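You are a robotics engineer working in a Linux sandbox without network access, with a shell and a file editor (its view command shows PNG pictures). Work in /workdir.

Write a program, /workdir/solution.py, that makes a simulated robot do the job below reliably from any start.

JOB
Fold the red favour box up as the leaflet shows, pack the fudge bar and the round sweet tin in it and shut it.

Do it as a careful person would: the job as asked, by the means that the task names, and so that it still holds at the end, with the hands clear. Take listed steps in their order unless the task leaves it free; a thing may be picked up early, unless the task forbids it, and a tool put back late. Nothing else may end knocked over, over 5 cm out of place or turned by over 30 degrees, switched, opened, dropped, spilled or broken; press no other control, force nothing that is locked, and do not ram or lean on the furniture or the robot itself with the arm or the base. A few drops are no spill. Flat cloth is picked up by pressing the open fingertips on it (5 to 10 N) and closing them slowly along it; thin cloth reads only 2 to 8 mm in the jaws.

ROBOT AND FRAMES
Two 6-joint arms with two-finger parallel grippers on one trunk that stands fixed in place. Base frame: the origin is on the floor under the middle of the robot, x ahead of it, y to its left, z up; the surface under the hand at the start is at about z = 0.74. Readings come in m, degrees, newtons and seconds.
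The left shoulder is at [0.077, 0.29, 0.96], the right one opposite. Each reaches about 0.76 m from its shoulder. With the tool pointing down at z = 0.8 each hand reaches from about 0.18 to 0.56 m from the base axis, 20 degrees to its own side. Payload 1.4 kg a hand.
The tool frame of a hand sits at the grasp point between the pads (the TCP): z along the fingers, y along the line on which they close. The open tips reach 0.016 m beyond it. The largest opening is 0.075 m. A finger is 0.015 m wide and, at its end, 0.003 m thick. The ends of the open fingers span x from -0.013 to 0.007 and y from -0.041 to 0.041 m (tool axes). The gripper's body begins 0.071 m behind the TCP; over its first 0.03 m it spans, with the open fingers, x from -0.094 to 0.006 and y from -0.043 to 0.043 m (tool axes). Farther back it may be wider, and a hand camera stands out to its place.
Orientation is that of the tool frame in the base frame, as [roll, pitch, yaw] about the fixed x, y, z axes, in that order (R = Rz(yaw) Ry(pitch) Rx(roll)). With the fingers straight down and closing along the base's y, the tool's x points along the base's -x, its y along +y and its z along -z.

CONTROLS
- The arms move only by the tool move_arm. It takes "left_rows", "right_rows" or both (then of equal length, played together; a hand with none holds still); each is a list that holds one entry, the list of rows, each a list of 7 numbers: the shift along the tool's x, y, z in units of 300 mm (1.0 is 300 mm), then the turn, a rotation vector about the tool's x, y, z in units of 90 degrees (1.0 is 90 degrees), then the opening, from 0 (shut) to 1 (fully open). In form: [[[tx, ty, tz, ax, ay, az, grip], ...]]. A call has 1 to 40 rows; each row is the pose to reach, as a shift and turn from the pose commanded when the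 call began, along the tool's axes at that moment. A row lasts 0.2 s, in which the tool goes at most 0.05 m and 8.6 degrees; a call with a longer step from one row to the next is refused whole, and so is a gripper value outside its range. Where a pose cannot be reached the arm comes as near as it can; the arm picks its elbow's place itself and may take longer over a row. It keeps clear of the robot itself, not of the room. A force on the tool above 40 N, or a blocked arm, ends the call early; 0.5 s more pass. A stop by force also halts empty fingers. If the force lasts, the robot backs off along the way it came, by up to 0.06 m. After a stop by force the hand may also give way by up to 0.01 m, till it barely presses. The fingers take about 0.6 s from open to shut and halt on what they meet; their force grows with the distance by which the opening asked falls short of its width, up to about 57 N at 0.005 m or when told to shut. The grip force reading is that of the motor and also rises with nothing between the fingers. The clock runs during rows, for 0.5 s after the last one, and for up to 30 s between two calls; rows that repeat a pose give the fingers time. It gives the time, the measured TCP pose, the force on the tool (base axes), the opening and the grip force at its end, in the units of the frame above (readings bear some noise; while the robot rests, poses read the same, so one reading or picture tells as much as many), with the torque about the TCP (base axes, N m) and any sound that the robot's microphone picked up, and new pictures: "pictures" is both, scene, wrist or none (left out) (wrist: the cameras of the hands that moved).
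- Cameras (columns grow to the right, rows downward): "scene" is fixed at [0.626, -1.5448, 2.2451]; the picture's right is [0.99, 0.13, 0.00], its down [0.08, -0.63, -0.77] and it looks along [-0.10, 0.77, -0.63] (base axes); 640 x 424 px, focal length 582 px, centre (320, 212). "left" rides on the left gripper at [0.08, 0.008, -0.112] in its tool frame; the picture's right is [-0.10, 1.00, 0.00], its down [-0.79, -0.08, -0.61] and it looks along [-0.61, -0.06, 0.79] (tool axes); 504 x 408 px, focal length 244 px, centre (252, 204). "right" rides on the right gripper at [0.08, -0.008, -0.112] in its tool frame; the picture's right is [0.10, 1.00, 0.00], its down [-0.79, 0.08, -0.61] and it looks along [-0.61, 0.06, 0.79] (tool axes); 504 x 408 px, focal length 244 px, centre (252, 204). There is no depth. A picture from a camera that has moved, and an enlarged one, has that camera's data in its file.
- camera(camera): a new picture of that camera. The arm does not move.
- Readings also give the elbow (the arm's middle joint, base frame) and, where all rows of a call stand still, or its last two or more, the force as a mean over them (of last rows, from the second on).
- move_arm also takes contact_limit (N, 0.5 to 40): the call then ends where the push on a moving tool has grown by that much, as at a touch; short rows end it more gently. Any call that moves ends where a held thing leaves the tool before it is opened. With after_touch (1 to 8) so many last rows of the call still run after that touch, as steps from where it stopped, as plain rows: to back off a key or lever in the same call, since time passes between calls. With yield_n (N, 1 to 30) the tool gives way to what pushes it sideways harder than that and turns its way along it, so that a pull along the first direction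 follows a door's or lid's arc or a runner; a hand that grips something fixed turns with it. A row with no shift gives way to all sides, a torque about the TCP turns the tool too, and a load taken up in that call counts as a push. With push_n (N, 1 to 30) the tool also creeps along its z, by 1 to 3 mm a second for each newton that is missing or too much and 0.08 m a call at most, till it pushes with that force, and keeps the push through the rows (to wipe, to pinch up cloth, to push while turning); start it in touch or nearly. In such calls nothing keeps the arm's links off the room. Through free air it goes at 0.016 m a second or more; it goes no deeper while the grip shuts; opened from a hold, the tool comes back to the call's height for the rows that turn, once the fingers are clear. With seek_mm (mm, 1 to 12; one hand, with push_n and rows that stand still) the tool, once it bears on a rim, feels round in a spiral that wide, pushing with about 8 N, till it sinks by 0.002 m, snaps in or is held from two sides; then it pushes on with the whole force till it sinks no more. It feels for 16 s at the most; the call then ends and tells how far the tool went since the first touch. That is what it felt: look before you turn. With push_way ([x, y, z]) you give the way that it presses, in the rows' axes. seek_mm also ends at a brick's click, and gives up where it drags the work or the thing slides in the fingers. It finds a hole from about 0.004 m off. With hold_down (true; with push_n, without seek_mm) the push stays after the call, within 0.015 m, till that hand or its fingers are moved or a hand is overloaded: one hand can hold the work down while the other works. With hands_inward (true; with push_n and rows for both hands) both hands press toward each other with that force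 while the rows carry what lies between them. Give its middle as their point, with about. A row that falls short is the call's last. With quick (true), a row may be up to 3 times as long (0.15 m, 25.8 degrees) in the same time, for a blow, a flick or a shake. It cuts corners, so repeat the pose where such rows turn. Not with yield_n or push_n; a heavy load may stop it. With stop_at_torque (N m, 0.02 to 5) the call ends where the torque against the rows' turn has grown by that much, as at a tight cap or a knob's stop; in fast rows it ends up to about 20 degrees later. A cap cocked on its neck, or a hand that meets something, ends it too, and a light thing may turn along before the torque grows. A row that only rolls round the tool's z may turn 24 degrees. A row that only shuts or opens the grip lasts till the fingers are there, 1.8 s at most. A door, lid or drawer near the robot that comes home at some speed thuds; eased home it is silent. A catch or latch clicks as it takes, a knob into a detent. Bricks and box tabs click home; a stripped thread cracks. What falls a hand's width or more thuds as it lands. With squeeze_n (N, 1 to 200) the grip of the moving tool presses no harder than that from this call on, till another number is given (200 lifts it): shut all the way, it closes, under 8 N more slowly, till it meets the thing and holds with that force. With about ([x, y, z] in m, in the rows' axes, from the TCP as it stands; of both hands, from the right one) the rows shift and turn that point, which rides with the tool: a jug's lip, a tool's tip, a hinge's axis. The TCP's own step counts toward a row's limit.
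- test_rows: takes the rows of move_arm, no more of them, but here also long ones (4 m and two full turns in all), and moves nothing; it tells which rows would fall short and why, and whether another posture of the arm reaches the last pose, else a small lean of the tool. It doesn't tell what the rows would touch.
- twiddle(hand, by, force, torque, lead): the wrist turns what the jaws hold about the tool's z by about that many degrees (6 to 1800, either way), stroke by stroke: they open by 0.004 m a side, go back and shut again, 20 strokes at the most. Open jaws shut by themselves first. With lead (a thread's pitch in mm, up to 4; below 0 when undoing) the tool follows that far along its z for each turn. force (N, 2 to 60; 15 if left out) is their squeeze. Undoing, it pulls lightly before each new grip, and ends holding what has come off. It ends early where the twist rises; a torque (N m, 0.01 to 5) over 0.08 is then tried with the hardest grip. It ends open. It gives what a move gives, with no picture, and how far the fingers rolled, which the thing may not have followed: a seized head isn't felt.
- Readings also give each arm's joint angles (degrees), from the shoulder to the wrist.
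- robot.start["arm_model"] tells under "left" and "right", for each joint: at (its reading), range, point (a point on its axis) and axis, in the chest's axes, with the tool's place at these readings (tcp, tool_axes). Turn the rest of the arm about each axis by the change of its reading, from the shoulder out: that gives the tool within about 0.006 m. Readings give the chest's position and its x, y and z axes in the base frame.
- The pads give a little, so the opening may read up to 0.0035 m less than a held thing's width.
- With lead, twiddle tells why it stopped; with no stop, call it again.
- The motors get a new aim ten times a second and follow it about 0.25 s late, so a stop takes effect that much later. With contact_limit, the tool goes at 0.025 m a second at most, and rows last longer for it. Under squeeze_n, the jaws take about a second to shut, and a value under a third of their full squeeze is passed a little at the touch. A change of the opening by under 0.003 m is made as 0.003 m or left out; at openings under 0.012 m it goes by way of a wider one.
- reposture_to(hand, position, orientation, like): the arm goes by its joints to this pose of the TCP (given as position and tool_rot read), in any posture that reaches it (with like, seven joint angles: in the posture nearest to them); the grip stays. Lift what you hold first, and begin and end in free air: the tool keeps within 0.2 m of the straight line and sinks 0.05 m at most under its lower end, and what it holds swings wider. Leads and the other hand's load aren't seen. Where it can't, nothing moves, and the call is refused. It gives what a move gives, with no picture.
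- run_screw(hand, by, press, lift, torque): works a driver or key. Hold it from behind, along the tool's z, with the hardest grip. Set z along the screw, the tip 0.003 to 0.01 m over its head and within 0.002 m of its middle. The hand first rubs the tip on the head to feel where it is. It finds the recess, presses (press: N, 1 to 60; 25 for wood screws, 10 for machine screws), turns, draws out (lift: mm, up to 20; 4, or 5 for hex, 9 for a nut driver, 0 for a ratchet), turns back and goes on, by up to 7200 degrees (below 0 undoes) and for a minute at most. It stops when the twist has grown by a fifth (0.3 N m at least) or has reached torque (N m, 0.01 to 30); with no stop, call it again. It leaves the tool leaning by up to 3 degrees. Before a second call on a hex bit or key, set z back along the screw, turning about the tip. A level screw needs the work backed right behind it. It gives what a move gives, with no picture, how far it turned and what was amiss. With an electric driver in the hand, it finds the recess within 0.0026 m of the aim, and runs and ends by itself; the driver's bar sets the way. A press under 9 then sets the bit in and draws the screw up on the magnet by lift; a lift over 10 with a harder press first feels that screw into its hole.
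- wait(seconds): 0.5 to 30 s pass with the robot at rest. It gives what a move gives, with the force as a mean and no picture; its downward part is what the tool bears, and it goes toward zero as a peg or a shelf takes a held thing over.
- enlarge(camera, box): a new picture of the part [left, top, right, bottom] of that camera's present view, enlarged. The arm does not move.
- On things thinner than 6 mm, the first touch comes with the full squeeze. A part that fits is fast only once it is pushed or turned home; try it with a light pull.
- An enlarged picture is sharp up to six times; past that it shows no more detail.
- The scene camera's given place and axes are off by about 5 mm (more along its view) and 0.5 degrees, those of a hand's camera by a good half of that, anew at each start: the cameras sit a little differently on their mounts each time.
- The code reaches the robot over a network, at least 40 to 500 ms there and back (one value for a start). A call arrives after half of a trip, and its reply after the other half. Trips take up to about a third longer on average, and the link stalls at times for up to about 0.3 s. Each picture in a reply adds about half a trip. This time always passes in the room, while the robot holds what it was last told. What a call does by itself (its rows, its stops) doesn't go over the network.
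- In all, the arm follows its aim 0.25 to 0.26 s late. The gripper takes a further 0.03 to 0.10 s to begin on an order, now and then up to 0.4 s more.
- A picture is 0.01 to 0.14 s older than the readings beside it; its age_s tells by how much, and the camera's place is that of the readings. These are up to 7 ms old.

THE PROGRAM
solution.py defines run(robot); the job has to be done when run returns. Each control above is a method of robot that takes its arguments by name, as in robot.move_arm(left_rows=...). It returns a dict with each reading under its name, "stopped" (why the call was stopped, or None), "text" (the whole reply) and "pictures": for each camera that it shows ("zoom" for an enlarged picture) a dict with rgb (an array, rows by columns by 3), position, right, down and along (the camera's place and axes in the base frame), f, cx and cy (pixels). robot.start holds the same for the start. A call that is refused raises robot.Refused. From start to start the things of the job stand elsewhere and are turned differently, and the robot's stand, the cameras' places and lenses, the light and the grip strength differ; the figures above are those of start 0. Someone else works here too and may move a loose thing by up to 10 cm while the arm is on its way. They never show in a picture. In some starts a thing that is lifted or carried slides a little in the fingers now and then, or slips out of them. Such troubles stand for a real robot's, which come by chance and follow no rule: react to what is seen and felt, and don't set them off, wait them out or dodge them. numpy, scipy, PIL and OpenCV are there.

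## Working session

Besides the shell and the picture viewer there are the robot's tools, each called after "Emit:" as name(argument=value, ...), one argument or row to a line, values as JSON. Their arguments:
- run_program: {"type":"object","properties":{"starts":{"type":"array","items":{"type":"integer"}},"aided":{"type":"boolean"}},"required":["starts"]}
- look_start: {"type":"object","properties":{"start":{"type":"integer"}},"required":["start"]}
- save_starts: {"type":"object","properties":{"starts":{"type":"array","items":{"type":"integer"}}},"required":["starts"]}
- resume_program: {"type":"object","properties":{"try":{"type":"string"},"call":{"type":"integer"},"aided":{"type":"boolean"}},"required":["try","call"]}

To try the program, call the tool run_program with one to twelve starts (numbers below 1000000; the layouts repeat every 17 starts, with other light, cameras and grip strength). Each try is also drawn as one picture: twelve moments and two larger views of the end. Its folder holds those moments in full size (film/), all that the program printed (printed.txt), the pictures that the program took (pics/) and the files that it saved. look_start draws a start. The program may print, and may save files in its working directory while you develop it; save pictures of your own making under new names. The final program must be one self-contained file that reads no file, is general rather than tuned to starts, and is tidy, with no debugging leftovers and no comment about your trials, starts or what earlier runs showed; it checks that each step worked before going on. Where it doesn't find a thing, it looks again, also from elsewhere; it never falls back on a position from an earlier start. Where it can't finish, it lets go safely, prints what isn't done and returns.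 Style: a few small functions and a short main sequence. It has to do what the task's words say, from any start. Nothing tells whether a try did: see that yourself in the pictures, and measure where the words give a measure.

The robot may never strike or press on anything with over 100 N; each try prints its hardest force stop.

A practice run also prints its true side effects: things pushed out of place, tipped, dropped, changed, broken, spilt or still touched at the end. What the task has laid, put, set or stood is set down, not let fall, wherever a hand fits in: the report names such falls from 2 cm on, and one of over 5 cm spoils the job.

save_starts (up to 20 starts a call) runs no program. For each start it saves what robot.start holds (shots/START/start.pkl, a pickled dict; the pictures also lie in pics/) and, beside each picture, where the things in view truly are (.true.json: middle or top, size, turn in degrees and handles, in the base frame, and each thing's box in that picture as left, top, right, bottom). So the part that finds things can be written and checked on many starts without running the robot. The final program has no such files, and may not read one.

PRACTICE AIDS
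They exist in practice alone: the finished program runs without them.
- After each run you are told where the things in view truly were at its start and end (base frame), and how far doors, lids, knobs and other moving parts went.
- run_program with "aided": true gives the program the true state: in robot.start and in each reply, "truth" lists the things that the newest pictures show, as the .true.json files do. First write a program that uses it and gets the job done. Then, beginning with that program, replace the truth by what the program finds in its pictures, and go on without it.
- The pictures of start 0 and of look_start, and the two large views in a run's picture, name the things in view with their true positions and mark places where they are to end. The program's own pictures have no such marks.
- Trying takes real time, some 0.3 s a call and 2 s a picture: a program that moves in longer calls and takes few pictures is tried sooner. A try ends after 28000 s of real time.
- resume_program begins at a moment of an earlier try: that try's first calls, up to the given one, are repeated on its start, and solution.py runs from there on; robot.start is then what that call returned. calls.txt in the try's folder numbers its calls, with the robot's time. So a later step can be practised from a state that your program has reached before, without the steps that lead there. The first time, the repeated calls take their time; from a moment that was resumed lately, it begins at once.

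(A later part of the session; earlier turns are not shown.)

```bash
cd /workdir/dev && cat src/a_geom.py src/c_motion.py
```

```text
"""Fold the red favour box as its leaflet shows, pack the fudge and the tin, and shut it.

Lengths are in metres and angles in degrees. Poses are 4 x 4 matrices. The box frame lies in the
middle of the floor panel, with x to the box's right, y toward the lid and z up.
"""
import re
from contextlib import suppress
from itertools import product
from typing import NamedTuple

import cv2
import numpy as np
from numpy.linalg import inv, norm
from scipy import ndimage
from scipy.spatial.distance import cdist
from scipy.spatial.transform import Rotation

TABLE = 0.74
CARD = 0.0028
TIP = 0.016
JAWS = 0.075
X, Y, Z = np.eye(3)
RANDOM = np.random.default_rng(0)


class Failed(Exception):
    """A step did not work."""


# ---------------------------------------------------------------- poses

def sin(angle):
    return np.sin(np.radians(angle))


def cos(angle):
    return np.cos(np.radians(angle))


def bearing(y, x):
    return np.degrees(np.arctan2(y, x))


def mm(*lengths):
    return np.array(lengths) / 1000


def unit(v):
    return v / (norm(v, axis=-1, keepdims=True) + 1e-12)


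def pose(place=(0, 0, 0), turn=(0, 0, 0)):
    """The pose, or array of poses, with this place and this rotation vector."""
    T = np.zeros((*np.broadcast(place, turn).shape[:-1], 4, 4)) + np.eye(4)
    if np.any(turn):
        T[..., :3, :3] = Rotation.from_rotvec(np.radians(turn)).as_matrix()
    T[..., :3, 3] = place
    return T


def spin(axis, angle):
    """The pose, or array of poses, that turns about this axis."""
    K = np.zeros((4, 4))
    K[:3, :3] = [(0, -axis[2], axis[1]), (axis[2], 0, -axis[0]), (-axis[1], axis[0], 0)]
    return np.eye(4) + np.multiply.outer(sin(angle), K) + np.multiply.outer(1 - cos(angle), K @ K)


def on_table(x, y, yaw):
    """The box's pose, or an array of poses, with its floor on the table."""
    return pose(np.stack([x, y, 0 * x + TABLE + CARD / 2], -1)) @ spin(Z, yaw)


def turn_of(T):
    return Rotation.from_matrix(T[:3, :3]).as_rotvec(degrees=True)


def apply(T, points):
    """Carry a point, or an array of points, by a pose or by each of an array of poses."""
    shift = T[..., :3, 3] if np.ndim(points) == 1 else T[..., None, :3, 3]
    return np.asarray(points) @ np.swapaxes(T[..., :3, :3], -1, -2) + shift


def blend(A, B, share):
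    T = A @ pose(turn=share * turn_of(inv(A) @ B))
    T[:3, 3] += share * (B - A)[:3, 3]
    return T


def hand_at(place, along, camera, point=(0, 0, TIP)):
    """The tool pose that has `point` at `place`, the fingers `along` and the camera on that side."""
    z = unit(np.array(along, float))
    y = unit(np.cross(z, camera))
    T = np.eye(4)
    T[:3, :3] = np.stack([np.cross(y, z), y, z], 1)
    T[:3, 3] = place - T[:3, :3] @ point
    return T


# ---------------------------------------------------------------- the arms' geometry

LINK_SHIFTS = [pose((x, 0, z)) for x, z in ((0, 0), (0.02, 0), (0, 0.264), (-0.06, 0.245), (0, 0.074), (0, 0))]
LINK_AXES = np.array([Z, Y, Y, Y, X, Z])
WRIST = np.array([-0.044, 0, -0.1663])
MASSES = np.array([0, 1.47, 0.98, 0.47, 0.4, 0.7])
CENTRES = np.array([(0, 0, 0), (0, 0, 0.132), (-0.054, 0, 0.122), (0.05, 0, 0.06), (0, 0, 0), (0, 0, 0.07)])
LOWEST = np.array([-140, -85, 20, -87, -87, -117])
HIGHEST = np.array([140, 115, 173, 87, 87, 117])
FOOT = {"left": np.array([0.06, 0.3, 0.96]), "right": np.array([0.06, -0.3, 0.96])}


def link_poses(hand, joints):
    """The poses of the six joints and of the tool."""
    poses = [pose(FOOT[hand])]
    for shift, axis, angle in zip(LINK_SHIFTS, LINK_AXES, np.moveaxis(joints, -1, 0)):
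        poses.append(poses[-1] @ shift @ spin(axis, angle))
    return np.stack(poses[1:] + [poses[-1] @ pose(-WRIST)], -3)


def joint_torques(links, point, force):
    """What a force on this point does about each joint."""
    axes = (links[..., :6, :3, :3] @ LINK_AXES[..., None])[..., 0]
    return (np.cross(point[..., None, :] - links[..., :6, :3, 3], force) * axes).sum(-1)


def joints_for(hand, T):
    """The joint angles that put the tool at T; out of reach the arm is left stretched."""
    x, y, z = np.moveaxis(apply(T, WRIST) - FOOT[hand], -1, 0)
    swing = bearing(y, x)
    R = spin(Z, -swing) @ T
    pitch = (bearing(R[..., 0, 2], R[..., 2, 2]) + 30) % 360 - 30
    lean, roll = bearing(-R[..., 1, 2], np.hypot(R[..., 1, 0], R[..., 1, 1])), bearing(R[..., 1, 0], R[..., 1, 1])
    out, up = np.hypot(x, y) - 0.02 - 0.074 * sin(pitch), z - 0.074 * cos(pitch)
    upper, fore = 0.264, np.hypot(0.06, 0.245)
    bend = np.degrees(np.arccos(np.clip((out**2 + up**2 - upper**2 - fore**2) / (2 * upper * fore), -1, 1)))
    shoulder = bearing(out, up) - bearing(fore * sin(bend), upper + fore * cos(bend))
    elbow = bend + bearing(0.06, 0.245)
    return np.stack([swing, shoulder, elbow, pitch - shoulder - elbow, lean, roll], -1)


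def true_links(hand, joints, errors):
    """Where the links are at these motor angles, given the errors of the foot, the joints and their sag."""
    links = link_poses(hand, joints)
    centres = (links[..., :6, :3, :3] @ CENTRES[..., None])[..., 0] + links[..., :6, :3, 3]
    load = MASSES @ np.tril(joint_torques(links[..., None, :, :, :], centres, -9.81 * Z))
    links = link_poses(hand, joints + errors[..., 6:12] + errors[..., 12:18] * load)
    return pose(FOOT[hand] + errors[..., :3], errors[..., 3:6])[..., None, :, :] @ pose(-FOOT[hand]) @ links


def hull_balls():
    """Balls that cover an arm: the link of each, how it moves with the jaws, its centre and its radius."""
    rods = [(1, 0, (0, 0, 150, 42), (0, 0, 264, 42)), (2, 0, (-60, 0, 40, 38), (-60, 0, 245, 38)),
            (3, 0, (-45, 0, 10, 34), (-60, 0, 74, 34)), (4, 0, (0, 0, -10, 33), (0, 0, 55, 33)),
            (6, 0, (0, 0, -112, 13), (60, 0, -112, 13)), (6, 0, (85, -4, -120, 26), (85, 4, -120, 26))]
    rods += [(6, 0, (x, -29, -86, 16), (x, 29, -86, 16)) for x in (-8, -44, -80)]
    finger = [((3.5, 1, 9, 2.3), (3, 3, -10, 3.3)), ((-7, 1, 10, 2.3), (-25, 3, -10, 3.3)),
              ((2, 4, -16, 4), (-3, 10, -45, 9)), ((-30, 4, -16, 4), (-55, 10, -47, 9)),
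              ((-9, 3, -10, 3.3), (-28, 10, -45, 9)), ((-4, 10, -60, 10), (-85, 10, -60, 10))]
    rods += [(6, side, *np.multiply(ends, (1, side, 1, 1))) for side in (1, -1) for ends in finger]
    balls = np.array([(link, side, *ball / 1000) for link, side, a, b in rods
                      for ball in np.linspace(a, b, 2 + int(1.1 * norm(np.subtract(a, b)) / (a[3] + b[3])))])
    return balls[:, 0].astype(int), balls[:, 1], balls[:, 2:5], balls[:, 5]


BALL_LINK, BALL_SIDE, BALL_CENTRE, BALL_RADIUS = hull_balls()
BALL_BERTH = np.where(BALL_LINK < 4, 0.024, 0.009)
BALL_MARGIN = np.where(BALL_SIDE, 0.2 * norm(BALL_CENTRE - TIP * Z, axis=1) - 0.001, 0.02).clip(max=0.02)


def hull(links, width):
    links = links[..., BALL_LINK, :3, :]
    return (links[..., :3] @ (BALL_CENTRE + np.outer(BALL_SIDE * width / 2, Y))[..., None])[..., 0] + links[..., 3]


# ---------------------------------------------------------------- the box's geometry

class Panel(NamedTuple):
    parent: str
    hinge: np.ndarray
    outline: np.ndarray


def cut_panel(parent, at, outward, outline):
    """A panel of the flat blank (mm). Its hinge frame has x along the crease and y out over the panel."""
    y = np.array([*outward, 0.0])
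    hinge = pose(mm(*at, 0))
    hinge[:3, :2] = np.stack([np.cross(y, Z), y], 1)
    corners = cv2.convexHull(np.float32(outline))[:, 0] / 1000
    return Panel(parent, hinge, np.c_[corners, np.zeros(len(corners))])


def cut_blank():
    def across(*half):
        return [(side * x, y) for x, y in half for side in (1, -1)]

    panels = {
        "floor": cut_panel(None, (0, 0), (0, 1), across((108.2, -66.5), (108.2, 66.5))),
        "front wall": cut_panel("floor", (0, -66.5), (0, -1), across((106.3, -66.5), (106.3, -131.4))),
        "back wall": cut_panel("floor", (0, 66.5), (0, 1), across((106.3, 66.5), (106.3, 131.4))),
        "lid": cut_panel("back wall", (0, 131.4), (0, 1), across((97.3, 131.4), (97.3, 260.7))),
        "tuck flap": cut_panel("lid", (0, 260.7), (0, 1), across(
            (92.5, 260.7), (92.5, 298), (89.6, 309), (81.5, 317), (70.5, 320))),
    }
    ear = [(105, 70), (163.5, 70), (167.4, 74), (167.4, 113), (142.6, 126.7), (105, 129.2)]
    wing = [(97, 134.5), (107, 136.2), (115, 140), (124, 146.6), (136, 160.2), (153, 188.6), (153, 235), (97, 254.6)]
    for side, sign in (("right", 1), ("left", -1)):
        for name, parent, at, outline in (
                ("front ear", "front wall", (105, -66.5), [(x, -y) for x, y in ear]),
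                ("back ear", "back wall", (105, 66.5), ear),
                ("outer wall", "floor", (108.2, 0), [(108.2, 68), (173.3, 68), (173.3, -68), (108.2, -68)]),
                ("wall top", f"{side} outer wall", (173.3, 0), [(173.3, 63.7), (180.2, 63.7), (180.2, -63.7), (173.3, -63.7)]),
                ("inner wall", f"{side} wall top", (180.2, 0), [(180.2, 63.7), (243.5, 60.6), (243.5, -60.6), (180.2, -63.7)]),
                ("lid wing", "lid", (97, 131.4), wing)):
            panels[f"{side} {name}"] = cut_panel(parent, (sign * at[0], at[1]), (sign, 0), np.array(outline) * (sign, 1))
    return panels


PANELS = cut_blank()
CREASES = list(PANELS)[1:]


def panel_poses(floor, angles):
    """For each panel, the pose that carries it from the flat blank to where it is."""
    poses = {"floor": floor}
    for name, angle in zip(CREASES, angles):
        parent, hinge, _ = PANELS[name]
        poses[name] = poses[parent] @ hinge @ spin(X, angle) @ inv(hinge)
    return poses


# ---------------------------------------------------------------- moving the arms

STIFFNESS = np.array([400, 400, 400, 22, 15, 15])
SLACK = np.array([0.05, 0.25, 0.2, 0.5, 0.55, 0.5])
JOINT_MARGIN = np.array([20, 20, 20, 20, 35, 15])
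IMPOSSIBLE = 1e4
ATTITUDES = np.array([spin(Z, side) @ spin(Y, 180 - tilt) @ spin(Z, roll + side) for tilt in range(0, 100, 12)
                      for side in np.arange(0, 360, 360 / max(1, round(30 * sin(tilt)))) for roll in range(0, 360, 20)])


class Step(NamedTuple):
    """A pose for the tool, or several to choose from, with the force that a point of the tool is to exert there."""

    pose: np.ndarray
    jaws: float = 0
    force: np.ndarray = np.zeros(3)
    point: np.ndarray = TIP * Z
    panels: dict = None
    touching: bool = False
    holding: bool = False


def tips_at(place, attitudes=ATTITUDES):
    """Tool poses that have the fingertips' middle at this place."""
    return pose(place) @ attitudes @ pose(-TIP * Z)


def closing_along(axis, tolerance=0):
    """The attitudes in which the jaws close along this axis."""
    if tolerance:
        return ATTITUDES[abs(ATTITUDES[:, :3, 1] @ axis) > cos(tolerance)]
    along = np.cross(axis, Z + 0.01 * X)
    return np.concatenate([hand_at((0, 0, 0), along, np.cross(way, along), (0, 0, 0)) @ spin(Y, np.arange(0, 360, 4))
                           for way in (axis, -axis)])


def distance_to_panel(name, T, points):
    points = apply(inv(T), points)
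    return np.hypot(beside(name, points).clip(0), points[:, 2]) - CARD / 2


class Arm:
    """One arm. It takes true tool poses and allows for its errors, its joints' friction and their softness."""

    def __init__(self, rig, hand):
        self.rig, self.hand = rig, hand
        self.side = 1 if hand == "right" else -1
        self.jaws, self.has_box, self.load = self.width, False, None
        self.restart()

    def restart(self):
        self.command, self.aim = self.reading(), self.joints
        self.slack, self.preload = np.zeros(6), np.zeros(6)

    def synchronise(self):
        """Tell the robot the present pose outright, so that rows count from a known command."""
        self.rig.call("reposture_to", hand=self.hand, position=self.reading()[:3, 3].tolist(),
                      orientation=list(self.rig.readings[self.hand + "_tool_rot"]))
        self.restart()

    def reading(self):
        readings = self.rig.readings
        turn = Rotation.from_euler("xyz", readings[self.hand + "_tool_rot"], degrees=True)
        return pose(readings[self.hand + "_position"], turn.as_rotvec(degrees=True))

    @property
    def other(self):
        return self.rig.right if self is self.rig.left else self.rig.left

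    @property
    def width(self):
        return self.rig.readings[self.hand + "_gripper_width"]

    @property
    def joints(self):
        return joints_for(self.hand, self.reading())

    def links(self, joints):
        return self.rig.tracker.links(self.hand, joints)

    @property
    def tool(self):
        return self.links(self.joints)[-1]

    @property
    def goal(self):
        return self.links(self.aim)[-1]

    def solve(self, T):
        """The motor angles at which the tool is truly at T."""
        joints = joints_for(self.hand, T)
        for _ in range(4):
            offset = inv(self.links(joints)[..., -1, :, :]) @ link_poses(self.hand, joints)[..., -1, :, :]
            joints = joints_for(self.hand, T @ offset)
        return joints

    def move(self, *steps, pace=0.02, **options):
        """Go through these steps in straight lines."""
        rows, before = [], self.goal
        for step in steps:
            start, end = self.solve(np.array([before, step.pose]))
            preload = np.degrees(joint_torques(link_poses(self.hand, end), apply(step.pose, step.point), step.force) / STIFFNESS)
            way = max(norm((step.pose - before)[:3, 3]), 0.003 * abs(end - start).max())
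            for share in np.linspace(0, 1, 2 + int(way / pace))[1:]:
                rows.append((self.solve(blend(before, step.pose, share)), self.preload + share * (preload - self.preload),
                             self.jaws + share * (step.jaws - self.jaws)))
            before, self.preload, self.jaws = step.pose, preload, step.jaws
        self.follow(rows, **options)

    def trim(self):
        """Make up for what the joints fell short of their aim."""
        miss = self.aim - self.joints
        self.preload = self.preload + miss
        self.slack = np.clip(self.slack + 2 * miss, -SLACK, SLACK)
        self.follow([(self.aim, self.preload, self.jaws)])

    def follow(self, rows, **options):
        """Run rows of joint angles, joint preload and jaw width."""
        steps = [(self.command, 0)]
        for joints, preload, width in rows:
            self.slack, self.aim = np.clip(self.slack + 4 * (joints - self.aim), -SLACK, SLACK), joints
            A, B = steps[-1][0], link_poses(self.hand, np.clip(joints + self.slack + preload, LOWEST, HIGHEST))[-1]
            parts = 1 + int(max(norm((B - A)[:3, 3]) / 0.048, norm(turn_of(inv(A) @ B)) / 8.3))
            steps += [(blend(A, B, (i + 1) / parts), width) for i in range(parts)]
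        del steps[0]
        while steps:
            rows = [np.r_[D[:3, 3] / 0.3, turn_of(D) / 90, np.clip(width / JAWS, 0, 1)].tolist()
                    for T, width in steps[:40] for D in [inv(self.command) @ T]]
            reply = self.rig.call("move_arm", **{self.hand + "_rows": [rows]}, **options)
            lost = re.search(r"row (\d+).*left the tool", reply["text"])
            if self.load and (lost or abs(self.width - SIZES[self.load][1]) > 0.007):
                self.lose_load()
            if lost:
                self.command, steps = self.reading(), steps[min(int(lost[1]), len(steps) - 1):]
            elif reply["stopped"] or "approached as far" in reply["text"]:
                self.restart()
                raise Failed(f"the {self.hand} hand was stopped on its way")
            else:
                self.command, steps = steps[len(rows) - 1][0], steps[len(rows):]

    def lose_load(self):
        name, self.load = self.load, None
        self.restart()
        self.rig.room.things[name] = pose((*self.tool[:2, 3], TABLE + SIZES[name][2]))
        raise Failed(f"the {name} is not in the hand")

    def gaps(self, links, width, panels):
        """How far each ball of this arm is from the card, and from the other arm and the room."""
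        big = BALL_RADIUS > 0.005
        others = hull(self.other.links(self.other.joints), self.other.width)[big]
        balls = hull(links, self.width if self.load else width).reshape(-1, 3)
        card = [distance_to_panel(name, T, balls) for name, T in (panels or self.rig.panels()).items()]
        hard = [(cdist(balls, others) - (BALL_RADIUS + BALL_BERTH)[big]).min(1) - np.resize(BALL_BERTH, len(balls)),
                balls[:, 2] - TABLE, self.rig.room.gap(balls)]
        return np.reshape([np.min(card, 0), np.min(hard, 0)], (2, -1, len(BALL_RADIUS))) - BALL_RADIUS

    def strain(self, step):
        """The joint angles for each pose of a step, and its costs: in the joints, near card and near hard things."""
        poses = (pose(-0.003 * unit(step.force) * (not step.holding)) @ step.pose).reshape(-1, 4, 4)
        joints = joints_for(self.hand, poses)
        links = link_poses(self.hand, joints)
        give = np.degrees(joint_torques(links, apply(poses, step.point), step.force) / STIFFNESS)
        motors = joints + give - self.rig.tracker.state[ERRORS[self.hand]][6:12]
        play = (np.minimum(motors - LOWEST, HIGHEST - motors) / JOINT_MARGIN).min(1)
        costs = np.zeros((3, len(joints)))
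        costs[0] = np.where(play > 0, 60 * (1 - play).clip(0)**4 + (give**2).sum(1) / 30, IMPOSSIBLE)
        gaps = self.gaps(links[play > 0], max(step.jaws, CARD), step.panels)
        gaps[0] += step.touching * abs(BALL_SIDE) * BALL_MARGIN
        costs[1:, play > 0] = [[30], [300]] * ((BALL_MARGIN - gaps) / (BALL_MARGIN + 0.002)).max(2).clip(0)**4
        costs[1, play > 0] += 600 * (gaps[0].min(1) < -0.002)
        return joints, costs

    def plan(self, *steps):
        """These steps with one pose of each, chosen so that the arm is at ease all the way and turns little."""
        total, before, trail = np.zeros(1), self.aim[None], []
        for step in steps:
            joints, costs = self.strain(step)
            good = np.flatnonzero(costs.sum(0) < IMPOSSIBLE)
            turn = cdist(joints[good], before, "sqeuclidean") / (25 if trail else 150)**2
            ways = total + turn + turn**2 / 2
            if step.holding and trail:
                ways[good[:, None] != trail[-1][1]] = np.inf
            total, before = ways.min(1) + costs.sum(0)[good], joints[good]
            if not (total < IMPOSSIBLE).any():
                raise Failed(f"the {self.hand} hand cannot reach its work")
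            trail.append((step, good, ways.argmin(1)))
        best, chosen = total.argmin(), []
        for step, good, source in reversed(trail):
            chosen.insert(0, step._replace(pose=step.pose.reshape(-1, 4, 4)[good[best]]))
            best = source[best]
        return chosen

    def clearance(self, joints, width):
        """How far each ball, swollen at the fingertips by a load, is from anything at each of these motor angles."""
        return self.gaps(self.links(joints), width, None).min(0) - 0.025 * bool(self.load) * (BALL_RADIUS < 0.003)

    def sweep_of(self, joints, turns):
        """How far the fastest part of the arm goes for these turns of its joints."""
        a, b = (hull(link_poses(self.hand, joints + share * turns), 0) for share in (0, 0.01))
        return 100 * norm(b - a, axis=-1).max(-1)

    def line(self, a, b, spacing):
        return np.linspace(a, b, 2 + int(self.sweep_of((a + b) / 2, b - a) / spacing))[1:]

    def escape(self, joints, width):
        """Small steps that lead from these motor angles away from everything near."""
        way, turn = [joints], np.zeros(6)
        while len(way) < 16:
            turns = turn + RANDOM.normal(0, (0.3, 0.5, 0.7, 1.2, 1.2, 2), (80, 6))
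            turns *= 0.008 / self.sweep_of(way[-1], turns)[:, None]
            options = np.r_[way[-1:], np.clip(way[-1] + turns, LOWEST, HIGHEST)]
            room = self.clearance(options, width)
            best = np.exp(-room / 0.006).sum(1).argmin()
            if best == 0 or room[0].min() > 0.03:
                break
            turn = options[best] - way[-1]
            way.append(options[best])
        return way

    def route(self, a, b, width):
        """A short way through free air between two sets of motor angles."""
        least = min(0.025, self.clearance(np.array([a, b]), width).min() - 0.003)

        def near(joints):
            shift = RANDOM.normal((0, 0, 0.06), 0.07)
            return np.clip(joints_for(self.hand, pose(shift) @ link_poses(self.hand, joints)[-1]), LOWEST, HIGHEST)

        def through(stops, spacing):
            return np.concatenate([self.line(*ends, spacing) for ends in zip([a, *stops], [*stops, b])])

        for count in (1, 60, 600):
            ways = [[]] + [[near(a + RANDOM.random(6) * (b - a))] for _ in range(count)]
            ways += [[near(a), near(b)] for _ in range(count)]
            for stops in sorted(ways[:1] if count == 1 else ways, key=lambda stops: len(through(stops, 0.02))):
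                if all(self.clearance(through(stops, spacing), width).min() > least for spacing in (0.08, 0.015)):
                    return through(stops, 0.04)
        raise Failed(f"there is no free way for the {self.hand} hand")

    def travel(self, step):
        """Go to a step's pose through free air."""
        end = self.solve(step.pose)
        if (end < LOWEST - 1).any() or (end > HIGHEST + 1).any():
            raise Failed(f"the {self.hand} hand cannot reach its place")
        room = self.clearance(np.r_[[self.aim], self.line(self.aim, end, 0.01)], max(self.jaws, step.jaws))
        direct = (room > np.minimum(room[0], room[-1]).clip(0.008, 0.028) - 0.003).all()
        leave, arrive = ([self.aim], [end]) if direct else (self.escape(self.aim, self.jaws), self.escape(end, step.jaws))
        way = [(joints, self.jaws) for joints in leave[::-2][::-1]]
        way += [(joints, step.jaws) for joints in [*self.route(leave[-1], arrive[-1], step.jaws), *arrive[::-2], end]]
        self.jaws, self.preload = step.jaws, np.zeros(6)
        self.follow([(joints, self.preload, width) for joints, width in way])

    def begin(self, *steps):
        """Plan these steps, travel to the first and return the others."""
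        first, *others = self.plan(*steps)
        self.travel(first)
        return others
```

```bash
cd /workdir/dev && cat src/e_rig.py src/f_handling.py
```

```text
# ---------------------------------------------------------------- the robot as a whole

SCENE_SIZE = np.array([640, 424])
SIGHT = np.array([0, -sin(19), cos(19)])


def camera_of(picture):
    axes = Rotation.from_matrix(np.stack([picture["right"], picture["down"], picture["along"]], 1))
    return pose(picture["position"], axes.as_rotvec(degrees=True))


def slot(crease):
    return ANGLES.start + CREASES.index(crease)


class Rig:
    """The robot with its two arms and what it knows of the box and the room."""

    def __init__(self, robot):
        self.robot, self.readings, self.clicks = robot, dict(robot.start), 0
        self.left, self.right = self.arms = Arm(self, "left"), Arm(self, "right")
        mounts = {camera: camera_of(picture) for camera, picture in robot.start["pictures"].items()}
        self.tracker = Tracker(mounts | {arm.hand: inv(arm.reading()) @ mounts[arm.hand] for arm in self.arms})
        self.known, self.bent, self.trusted = dict.fromkeys(CREASES, 0), set(), set()
        self.room, self.scene_focal = Room(), robot.start["pictures"]["scene"]["f"]
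        self.expect_box(on_table(0.35, 0, 0))

    def call(self, control, **arguments):
        try:
            reply = getattr(self.robot, control)(**arguments)
        except self.robot.Refused as refusal:
            raise Failed(f"the robot refused a call ({refusal})") from refusal
        self.readings.update(reply)
        self.clicks += str(reply.get("heard")).count("click")
        return reply

    @property
    def box(self):
        return on_table(*self.tracker.state[SLIDE])

    @property
    def locked(self):
        return {crease for crease, angle in self.known.items() if angle}

    def angle(self, crease):
        return self.tracker.state[slot(crease)]

    def panels(self, angles=None, moved=np.eye(4)):
        """The poses of the panels as they are, or as they would be with some creases at other angles."""
        return panel_poses(moved @ self.box, [(angles or {}).get(crease, self.angle(crease)) for crease in CREASES])

    def hinge(self, crease):
        """The crease's frame: x along it, y over the unfolded panel, z the way that it folds."""
        return self.panels()[PANELS[crease].parent] @ PANELS[crease].hinge

    def expect_box(self, T):
        self.tracker.state[SLIDE] = *T[:2, 3], turn_of(T)[2]

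    def expect(self, angles):
        """Note that these creases are being bent and should come to rest near these angles."""
        for crease, angle in angles.items():
            self.known.pop(crease, None)
            self.bent.add(crease)
            self.tracker.state[slot(crease)] = angle

    def view(self, camera, span=0.32):
        if camera == "scene":
            x, y, z = apply(inv(self.tracker.mounts[camera]) @ self.box, (0, 0.05, 0.06))
            corners = np.array([(x - span, y - 0.75 * span), (x + span, y + 0.75 * span)]) * self.scene_focal / z
            window = (corners + SCENE_SIZE / 2).clip(0, SCENE_SIZE)
            picture = self.call("enlarge", camera=camera, box=window.astype(int).ravel().tolist())["pictures"]["zoom"]
        else:
            picture = self.call("camera", camera=camera)["pictures"][camera]
        view = View(camera, picture, {arm.hand: (arm.joints, arm.width) for arm in self.arms})
        self.tracker.hide_robot(view)
        return view

    def sight(self, name, centre, reach):
        view = self.view("right")
        self.room.locate(name, view, self.tracker.camera(view, self.tracker.state), centre, reach)

    def look(self, span=0.32, ranges=((0.015, 5), (0.14, 45))):
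        """Find the box and the angles of its creases anew, and return the views that bear them out."""
        views, tracker = [self.view(camera, span) for camera in ("scene", "left", "right")], self.tracker
        tracker.reset(SLIDE, (0.015, 0.015, 4))
        tracker.reset(TILT, (0.0004, 0.2, 0.15), (TABLE + CARD / 2, 0, 0))
        for crease in CREASES:
            tracker.reset([slot(crease)], 1 if crease in self.known else 5, self.known.get(crease))
        for arm in self.arms:
            tracker.reset(JITTER[arm.hand], JITTER_SPREAD * (6 if arm.has_box or norm(arm.preload) > 2 else 1), 0)
        for far, turn in ranges:
            guess = tracker.search(views, tracker.state, SLIDE, (far, far, turn), far)
            for view in views[1:]:
                if view.camera not in self.trusted:
                    guess = tracker.search([view], guess, ERRORS[view.camera].start + np.arange(9, 12), 10, 0.06)
            for crease in sorted(self.bent, key=slot):
                guess = tracker.scan(views, guess, crease)
            state, doubt, due, found = tracker.fit(views, guess)
            if found.sum() > 0.5 * due.sum() + 20:
                fitting = [view for view, good in zip(views, found >= 0.4 * due) if good]
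                tracker.state, tracker.doubt = (state, doubt) if fitting == views else tracker.fit(fitting, guess)[:2]
                self.trusted |= {view.camera for view, good in zip(views, found > 0.5 * due + 15) if good}
                self.bent.clear()
                return fitting
        raise Failed("the box is not to be seen")


def watch(arm, place, target, roll=None):
    """Take the open hand to this place, with its camera on the target and, if given, its wrist at this roll."""
    poses = tips_at(place)
    sights = unit(apply(inv(poses @ arm.rig.tracker.mounts[arm.hand]), target))
    fit = sights @ SIGHT > cos(12)
    if roll is not None:
        fit &= abs(joints_for(arm.hand, poses)[:, 5] - roll) < 15
    arm.begin(Step(poses[fit], JAWS))


def viewpoint(arm, target, side, height):
    """A place this high over the table, short of the target as seen from the arm's foot or from so far to one side."""
    back = spin(Z, side)[:3, :3] @ unit((FOOT[arm.hand] - target) * (1, 1, 0))
    return np.maximum(target + 0.13 * back, (0.27, -1, TABLE + height))


def stand_by(arm, aside=0.24):
    """Take the hand out of the other's way, to where it sees the box."""
    box = arm.rig.box
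    watch(arm, (0.3, box[1, 3] - 0.04 - aside * arm.side, 0.98), apply(box, (0, 0.02, 0.04)))


def approach(arm, *steps):
    """Plan these steps, go to the first, look again, and return them all as they now lie."""
    rig, before = arm.rig, arm.rig.box
    steps = arm.plan(*steps)
    arm.travel(steps[0])
    rig.look()
    if norm(apply(rig.box, PANELS["floor"].outline) - apply(before, PANELS["floor"].outline), axis=1).max() > 0.012:
        raise Failed("the box has moved")
    return [step._replace(pose=rig.box @ inv(before) @ step.pose) for step in steps]


def locate(rig, name):
    """Find a thing on the table with the right hand's camera: from close by, or else from higher up and other sides."""
    arm, centre = rig.right, rig.room.things.get(name, rig.room.things["board"] @ pose(SIZES[name] * Z))[:3, 3]
    for side, height, reach in ((0, 0.13, 0.1), (0, 0.22, 0.2), (70, 0.2, 0.2), (-70, 0.2, 0.3)):
        with suppress(Failed):
            watch(arm, viewpoint(arm, centre, side, height), centre)
            return rig.sight(name, centre, reach)
    raise Failed(f"the {name} is not to be seen")


def survey(rig):
    """Find the flat box, learn each arm's errors from several views of it, and draw a plan of the table."""
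    def look_round(*ranges):
        for view in rig.look(0.7, *ranges):
            if view.camera in rig.trusted:
                rig.room.add(view, rig.tracker.camera(view, rig.tracker.state), rig.box)

    for arm in rig.arms:
        arm.synchronise()
    look_round([(0.35, 180)])
    for arm in rig.arms:
        stand_by(arm)
    for arm, place, target in ((rig.left, (0.36, 0.1, 1.04), (0.5, 0.15, TABLE)), (rig.right, (0.3, -0.4, 1.02), (0.45, -0.4, TABLE))):
        middle = apply(rig.box, 0.04 * Y)
        for roll in (-55, 0, 55):
            watch(arm, viewpoint(arm, middle, -roll, 0.14), middle, roll)
            look_round()
        watch(arm, place + rig.box[1, 3] * Y, target + rig.box[1, 3] * Y)
        look_round()
        stand_by(arm)
    rig.room.survey(rig.panels())
    for name in reversed(GOODS):
        locate(rig, name)


# ---------------------------------------------------------------- handling card

def rest_after(angle):
    """Where a crease comes to rest once it has been bent this far."""
    return 0.6 * (angle - 22)


def resistance(rig, crease, angle):
    """The torque that it takes to hold a crease at this angle."""
    corners = apply(inv(PANELS[crease].hinge), PANELS[crease].outline)
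    length = np.ptp(corners[abs(corners[:, 1]) < 1e-4, 0])
    return 4.5 * length * np.radians(np.clip(angle - rig.angle(crease) + 4, 0, 20))


def pushing(rig, panel, at, angles=None, push=0, off=0):
    """The shut fingertips on, or `off` mm from, a panel's outer face, at this place of the flat blank (mm)."""
    panels = rig.panels(angles)
    return Step(tips_at(apply(panels[panel], mm(*at, -1.4 - off))), force=push * panels[panel][:3, 2], panels=panels)


def clamping(rig, panel, at, angles=None, jaws=0, back=0):
    """The jaws round a panel, with the tips at this place of the flat blank (mm) or drawn back from it."""
    panels = rig.panels(angles)
    poses = panels[panel] @ tips_at(mm(*at, 0), closing_along(Z)) @ pose(-back * Z)
    return Step(poses, jaws, panels=panels, touching=True, holding=True)


def one_finger(place, toward, jaws, force, panels, tolerance=0):
    """One fingertip of the open jaws at this place and the other one in this direction."""
    attitudes = closing_along(toward, tolerance)
    poses = tips_at(place, attitudes) @ pose(np.outer(np.sign(attitudes[:, :3, 1] @ toward) * jaws / 2, Y))
    return Step(poses, jaws, force, panels=panels, touching=not tolerance)


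def require(rig, crease, least):
    if rig.angle(crease) < least:
        raise Failed(f"the {crease} is not folded far enough")


def settle(arm):
    """The front wall lies between the pads: move the box and the wall to match."""
    rig = arm.rig
    if not 0.001 < arm.width < 0.005:
        raise Failed(f"the {arm.hand} hand has not got the front wall")
    hinge = rig.hinge("front wall")
    tool = inv(hinge) @ arm.tool
    normal, along = tool[:3, 1] * np.sign(tool[1, 1]), tool[0, 3] * X
    shift = pose(along + (tool[:3, 3] - along) @ normal / normal[1] * Y, bearing(-normal[0], normal[1]) * Z)
    if "front wall" not in rig.known:
        rig.expect_box(hinge @ shift @ pose(-along) @ inv(hinge) @ rig.box)
        rig.tracker.state[slot("front wall")] = 90 + np.degrees(np.arcsin(normal[2]))
    rig.bent.discard("front wall")
    arm.preload, arm.aim, arm.has_box = arm.preload + arm.aim - arm.joints, arm.joints, True


def bend_front(arm, *stops):
    """Turn the held front wall to each of these angles, pressing down with the force given for it."""
    rig, hinge = arm.rig, arm.rig.hinge("front wall")
    grasp = inv(hinge @ spin(X, rig.angle("front wall"))) @ arm.goal
    arm.move(*(Step(hinge @ spin(X, angle) @ grasp, force=-down * Z) for angle, down in stops))
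    rig.tracker.state[slot("front wall")] = stops[-1][0]


def let_go(arm):
    """Open the jaws and draw the hand back along its fingers."""
    if arm.has_box:
        tool, arm.has_box = arm.tool, False
        if "front wall" not in arm.rig.known:
            arm.rig.expect({"front wall": 72})
        arm.move(Step(tool), Step(tool, 0.04), Step(tool @ pose(-0.055 * Z), 0.04))


def hold(arm, angle=82):
    """Have this hand alone hold the box by its own end of the front wall, and that wall, if still free, at this angle."""
    rig = arm.rig
    if not arm.has_box:
        let_go(arm.other)
        stand_by(arm.other)
        rig.look()
        grip = clamping(rig, "front wall", (55 * arm.side, -98), jaws=0.04)
        cameras = bearing(*(grip.pose[:, :3, 0] @ grip.panels["front wall"][:3, :2] * (arm.side, 1)).T)
        grip = grip._replace(pose=grip.pose[abs(cameras - 62) < 7])
        above, grip = approach(arm, grip._replace(pose=grip.pose @ pose(-0.06 * Z)), grip)
        arm.move(above, grip, Step(grip.pose))
        settle(arm)
    bend_front(arm, (rig.known.get("front wall", angle), 12))


def crowding(rig, places, hands=()):
    """How badly the box, and hands at these points of its frame (mm), would lack room at each x, y and yaw."""
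    card = np.concatenate([apply(inv(rig.box) @ T, RIMS[name][0][::3]) for name, T in rig.panels().items()])
    poses = on_table(*places.T)
    gaps = [rig.room.gap(apply(poses, points)) for points in (card, *map(mm, hands))]
    gaps += [rig.room.to_edge[cell_of(apply(poses, 0.8 * PANELS["floor"].outline))]]
    return sum(((0.025 - gap.min(1)).clip(0) / 0.008)**2 for gap in gaps)


def free_place(rig, low, high, *hands):
    """An x, y and yaw for the box, in or near this range, that is close by and has room for hands at these points."""
    here, slack = rig.tracker.state[SLIDE], np.array([0.03, 0.05, 16])
    places = np.r_[[here], RANDOM.uniform(low - slack, high + slack, (5000, 3))]
    costs = crowding(rig, places, hands) + norm((places - places.clip(low, high)) / (0.01, 0.02, 5), axis=1)**2
    return places[(costs + norm((places - here) / (0.1, 0.1, 30), axis=1) + 0.5 * (places != here).any(1)).argmin()]


def way_to(rig, place):
    """Poses that lead the box to this x, y and yaw past the things round it; none if it is there."""
    here = rig.tracker.state[SLIDE]
    if (abs(place - here) < (0.008, 0.01, 3)).all():
        return []
    turns = (here + place) / 2 + RANDOM.normal(0, 0.3, (600, 3)) * (1, 1, 250) * norm((place - here) / (1, 1, 250))
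    ways = np.r_[np.linspace(here, turns, 6)[1:], np.linspace(turns, place, 6)[1:]]
    strides = norm(np.diff(ways, axis=0) / (0.01, 0.01, 2.5), axis=2)
    costs = sum(stride * (0.1 * stride + crowding(rig, places)) for stride, places in zip(strides, ways))
    return list(on_table(*ways[:, costs.argmin()].T))


def drag(arm, zone):
    """Slide and turn the flat blank into this zone under the open fingertips, stroke by stroke, as it follows only in part."""
    rig, place = arm.rig, free_place(arm.rig, *zone)
    attitudes = np.array([spin(Z, yaw) @ spin(Y, tilt) for yaw in range(0, 360, 15) for tilt in (165, 180, 195)])
    for _ in range(12):
        way = way_to(rig, place)
        if not way:
            return
        goal = [T for T in way if T is way[0] or abs(turn_of(inv(rig.box) @ T)[2]) < 22][-1]
        start, end = (blend(rig.box, goal, share) @ pose(mm(0, 40, 1.4)) for share in (0, 1.3))
        shift = (inv(start) @ end)[:3, 3]
        hands = tips_at((0, 0, 0), attitudes[attitudes[:, :3, :3] @ WRIST @ unit(shift) > 0.02])
        _, down, there = approach(arm, Step(start @ pose(0.03 * Z) @ hands, JAWS),
                                  *(Step(T @ hands, JAWS, -18 * Z, holding=True) for T in (start, end)))
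        arm.move(Step(down.pose, JAWS), down, there, Step(there.pose, JAWS), Step(pose(0.06 * Z) @ there.pose, JAWS), pace=0.012)
        rig.expect_box(goal)
        rig.look()
    raise Failed("the box does not follow the hand")


def carry(arm, zone):
    """Take the box by its front wall to a free place in this zone; once its walls are locked, just off the table."""
    rig, place = arm.rig, free_place(arm.rig, *zone)
    lift = pose(0.006 * Z * ("left outer wall" in rig.locked))
    for _ in range(3):
        if way_to(rig, place):
            hold(arm)
            way, grasp = [rig.box, *way_to(rig, place)], inv(rig.box) @ arm.goal
            arm.move(*(Step(lift @ T @ grasp) for T in way), Step(way[-1] @ grasp))
            rig.expect_box(way[-1])
            settle(arm)
            hold(arm)
            rig.look()
    if (abs(place - rig.tracker.state[SLIDE]) > (0.02, 0.025, 8)).any():
        raise Failed("the box does not follow the hand")


def sweep(arm, crease, at, far):
    """Fold a panel over to this angle with the shut fingertips, and let it spring back."""
    rig, start, rest = arm.rig, arm.rig.angle(crease), rest_after(far)
    lever = apply(inv(PANELS[crease].hinge), mm(*at, 0))[1]
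    steps = [pushing(rig, crease, at, {crease: angle}, resistance(rig, crease, angle) / lever)
             for angle in np.linspace(start, far, 2 + int((far - start) / 22))]
    steps += [pushing(rig, crease, at, {crease: (far + rest) / 2}, off=3), pushing(rig, crease, at, {crease: rest}, off=10)]
    steps = approach(arm, pushing(rig, crease, at, off=15), *steps)
    rig.expect({crease: rest})
    arm.move(*steps)
    rig.look()


def twist(arm, crease, at, far):
    """Take a panel in the jaws and turn it about its crease to this angle, which spares the panel that bears it."""
    rig, rest = arm.rig, rest_after(far) + 4
    angles = [*np.linspace(rig.angle(crease), far, 6), (far + rest) / 2, rest]
    steps = [clamping(rig, crease, at, jaws=0.04, back=back) for back in (0.05, 0)]
    steps += [clamping(rig, crease, at, {crease: angle}) for angle in angles]
    steps += [clamping(rig, crease, at, {crease: rest}, 0.03, back) for back in (0, 0.055)]
    steps = approach(arm, *steps)
    arm.move(*steps[:3])
    if not 0.001 < arm.width < 0.005:
        arm.move(*steps[1::-1])
        raise Failed(f"the {arm.hand} hand has not got the {crease}")
    rig.expect({crease: rest})
    arm.move(*steps[3:])
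    rig.look()


def tipping(holder, skew, tilt):
    """The move that tips the box about a line on the holding hand's side, skewed toward the lid."""
    edge = 245 if holder.rig.angle(f"{holder.hand} outer wall") < 20 else 108
    pivot = holder.rig.box @ pose(mm(holder.side * edge, 60, 0), skew * Z)
    return pose(0.002 * Z) @ pivot @ spin(Y, holder.side * tilt) @ inv(pivot)


def slip_under(arm, steps, tip):
    """Make these steps while the other hand tips the box."""
    level = arm.other.goal
    arm.other.move(Step(tip @ level))
    arm.move(*steps, pace=0.012)
    arm.other.move(Step(level), pace=0.008)


def pin(arm, *states):
    """Press the floor down, keeping clear of the panels in each of these states."""
    poses = np.concatenate([tips_at(apply(arm.rig.box, mm(x * arm.side, y, 1.4))) for x in (80, 96) for y in (-25, -5)])
    steps = [Step(poses, 0, -10 * Z, panels=arm.rig.panels(angles), holding=True) for angles in states]
    down = arm.begin(Step(pose(0.035 * Z) @ poses), *steps)[0].pose
    arm.move(Step(down), Step(down, 0, -22 * Z))
```

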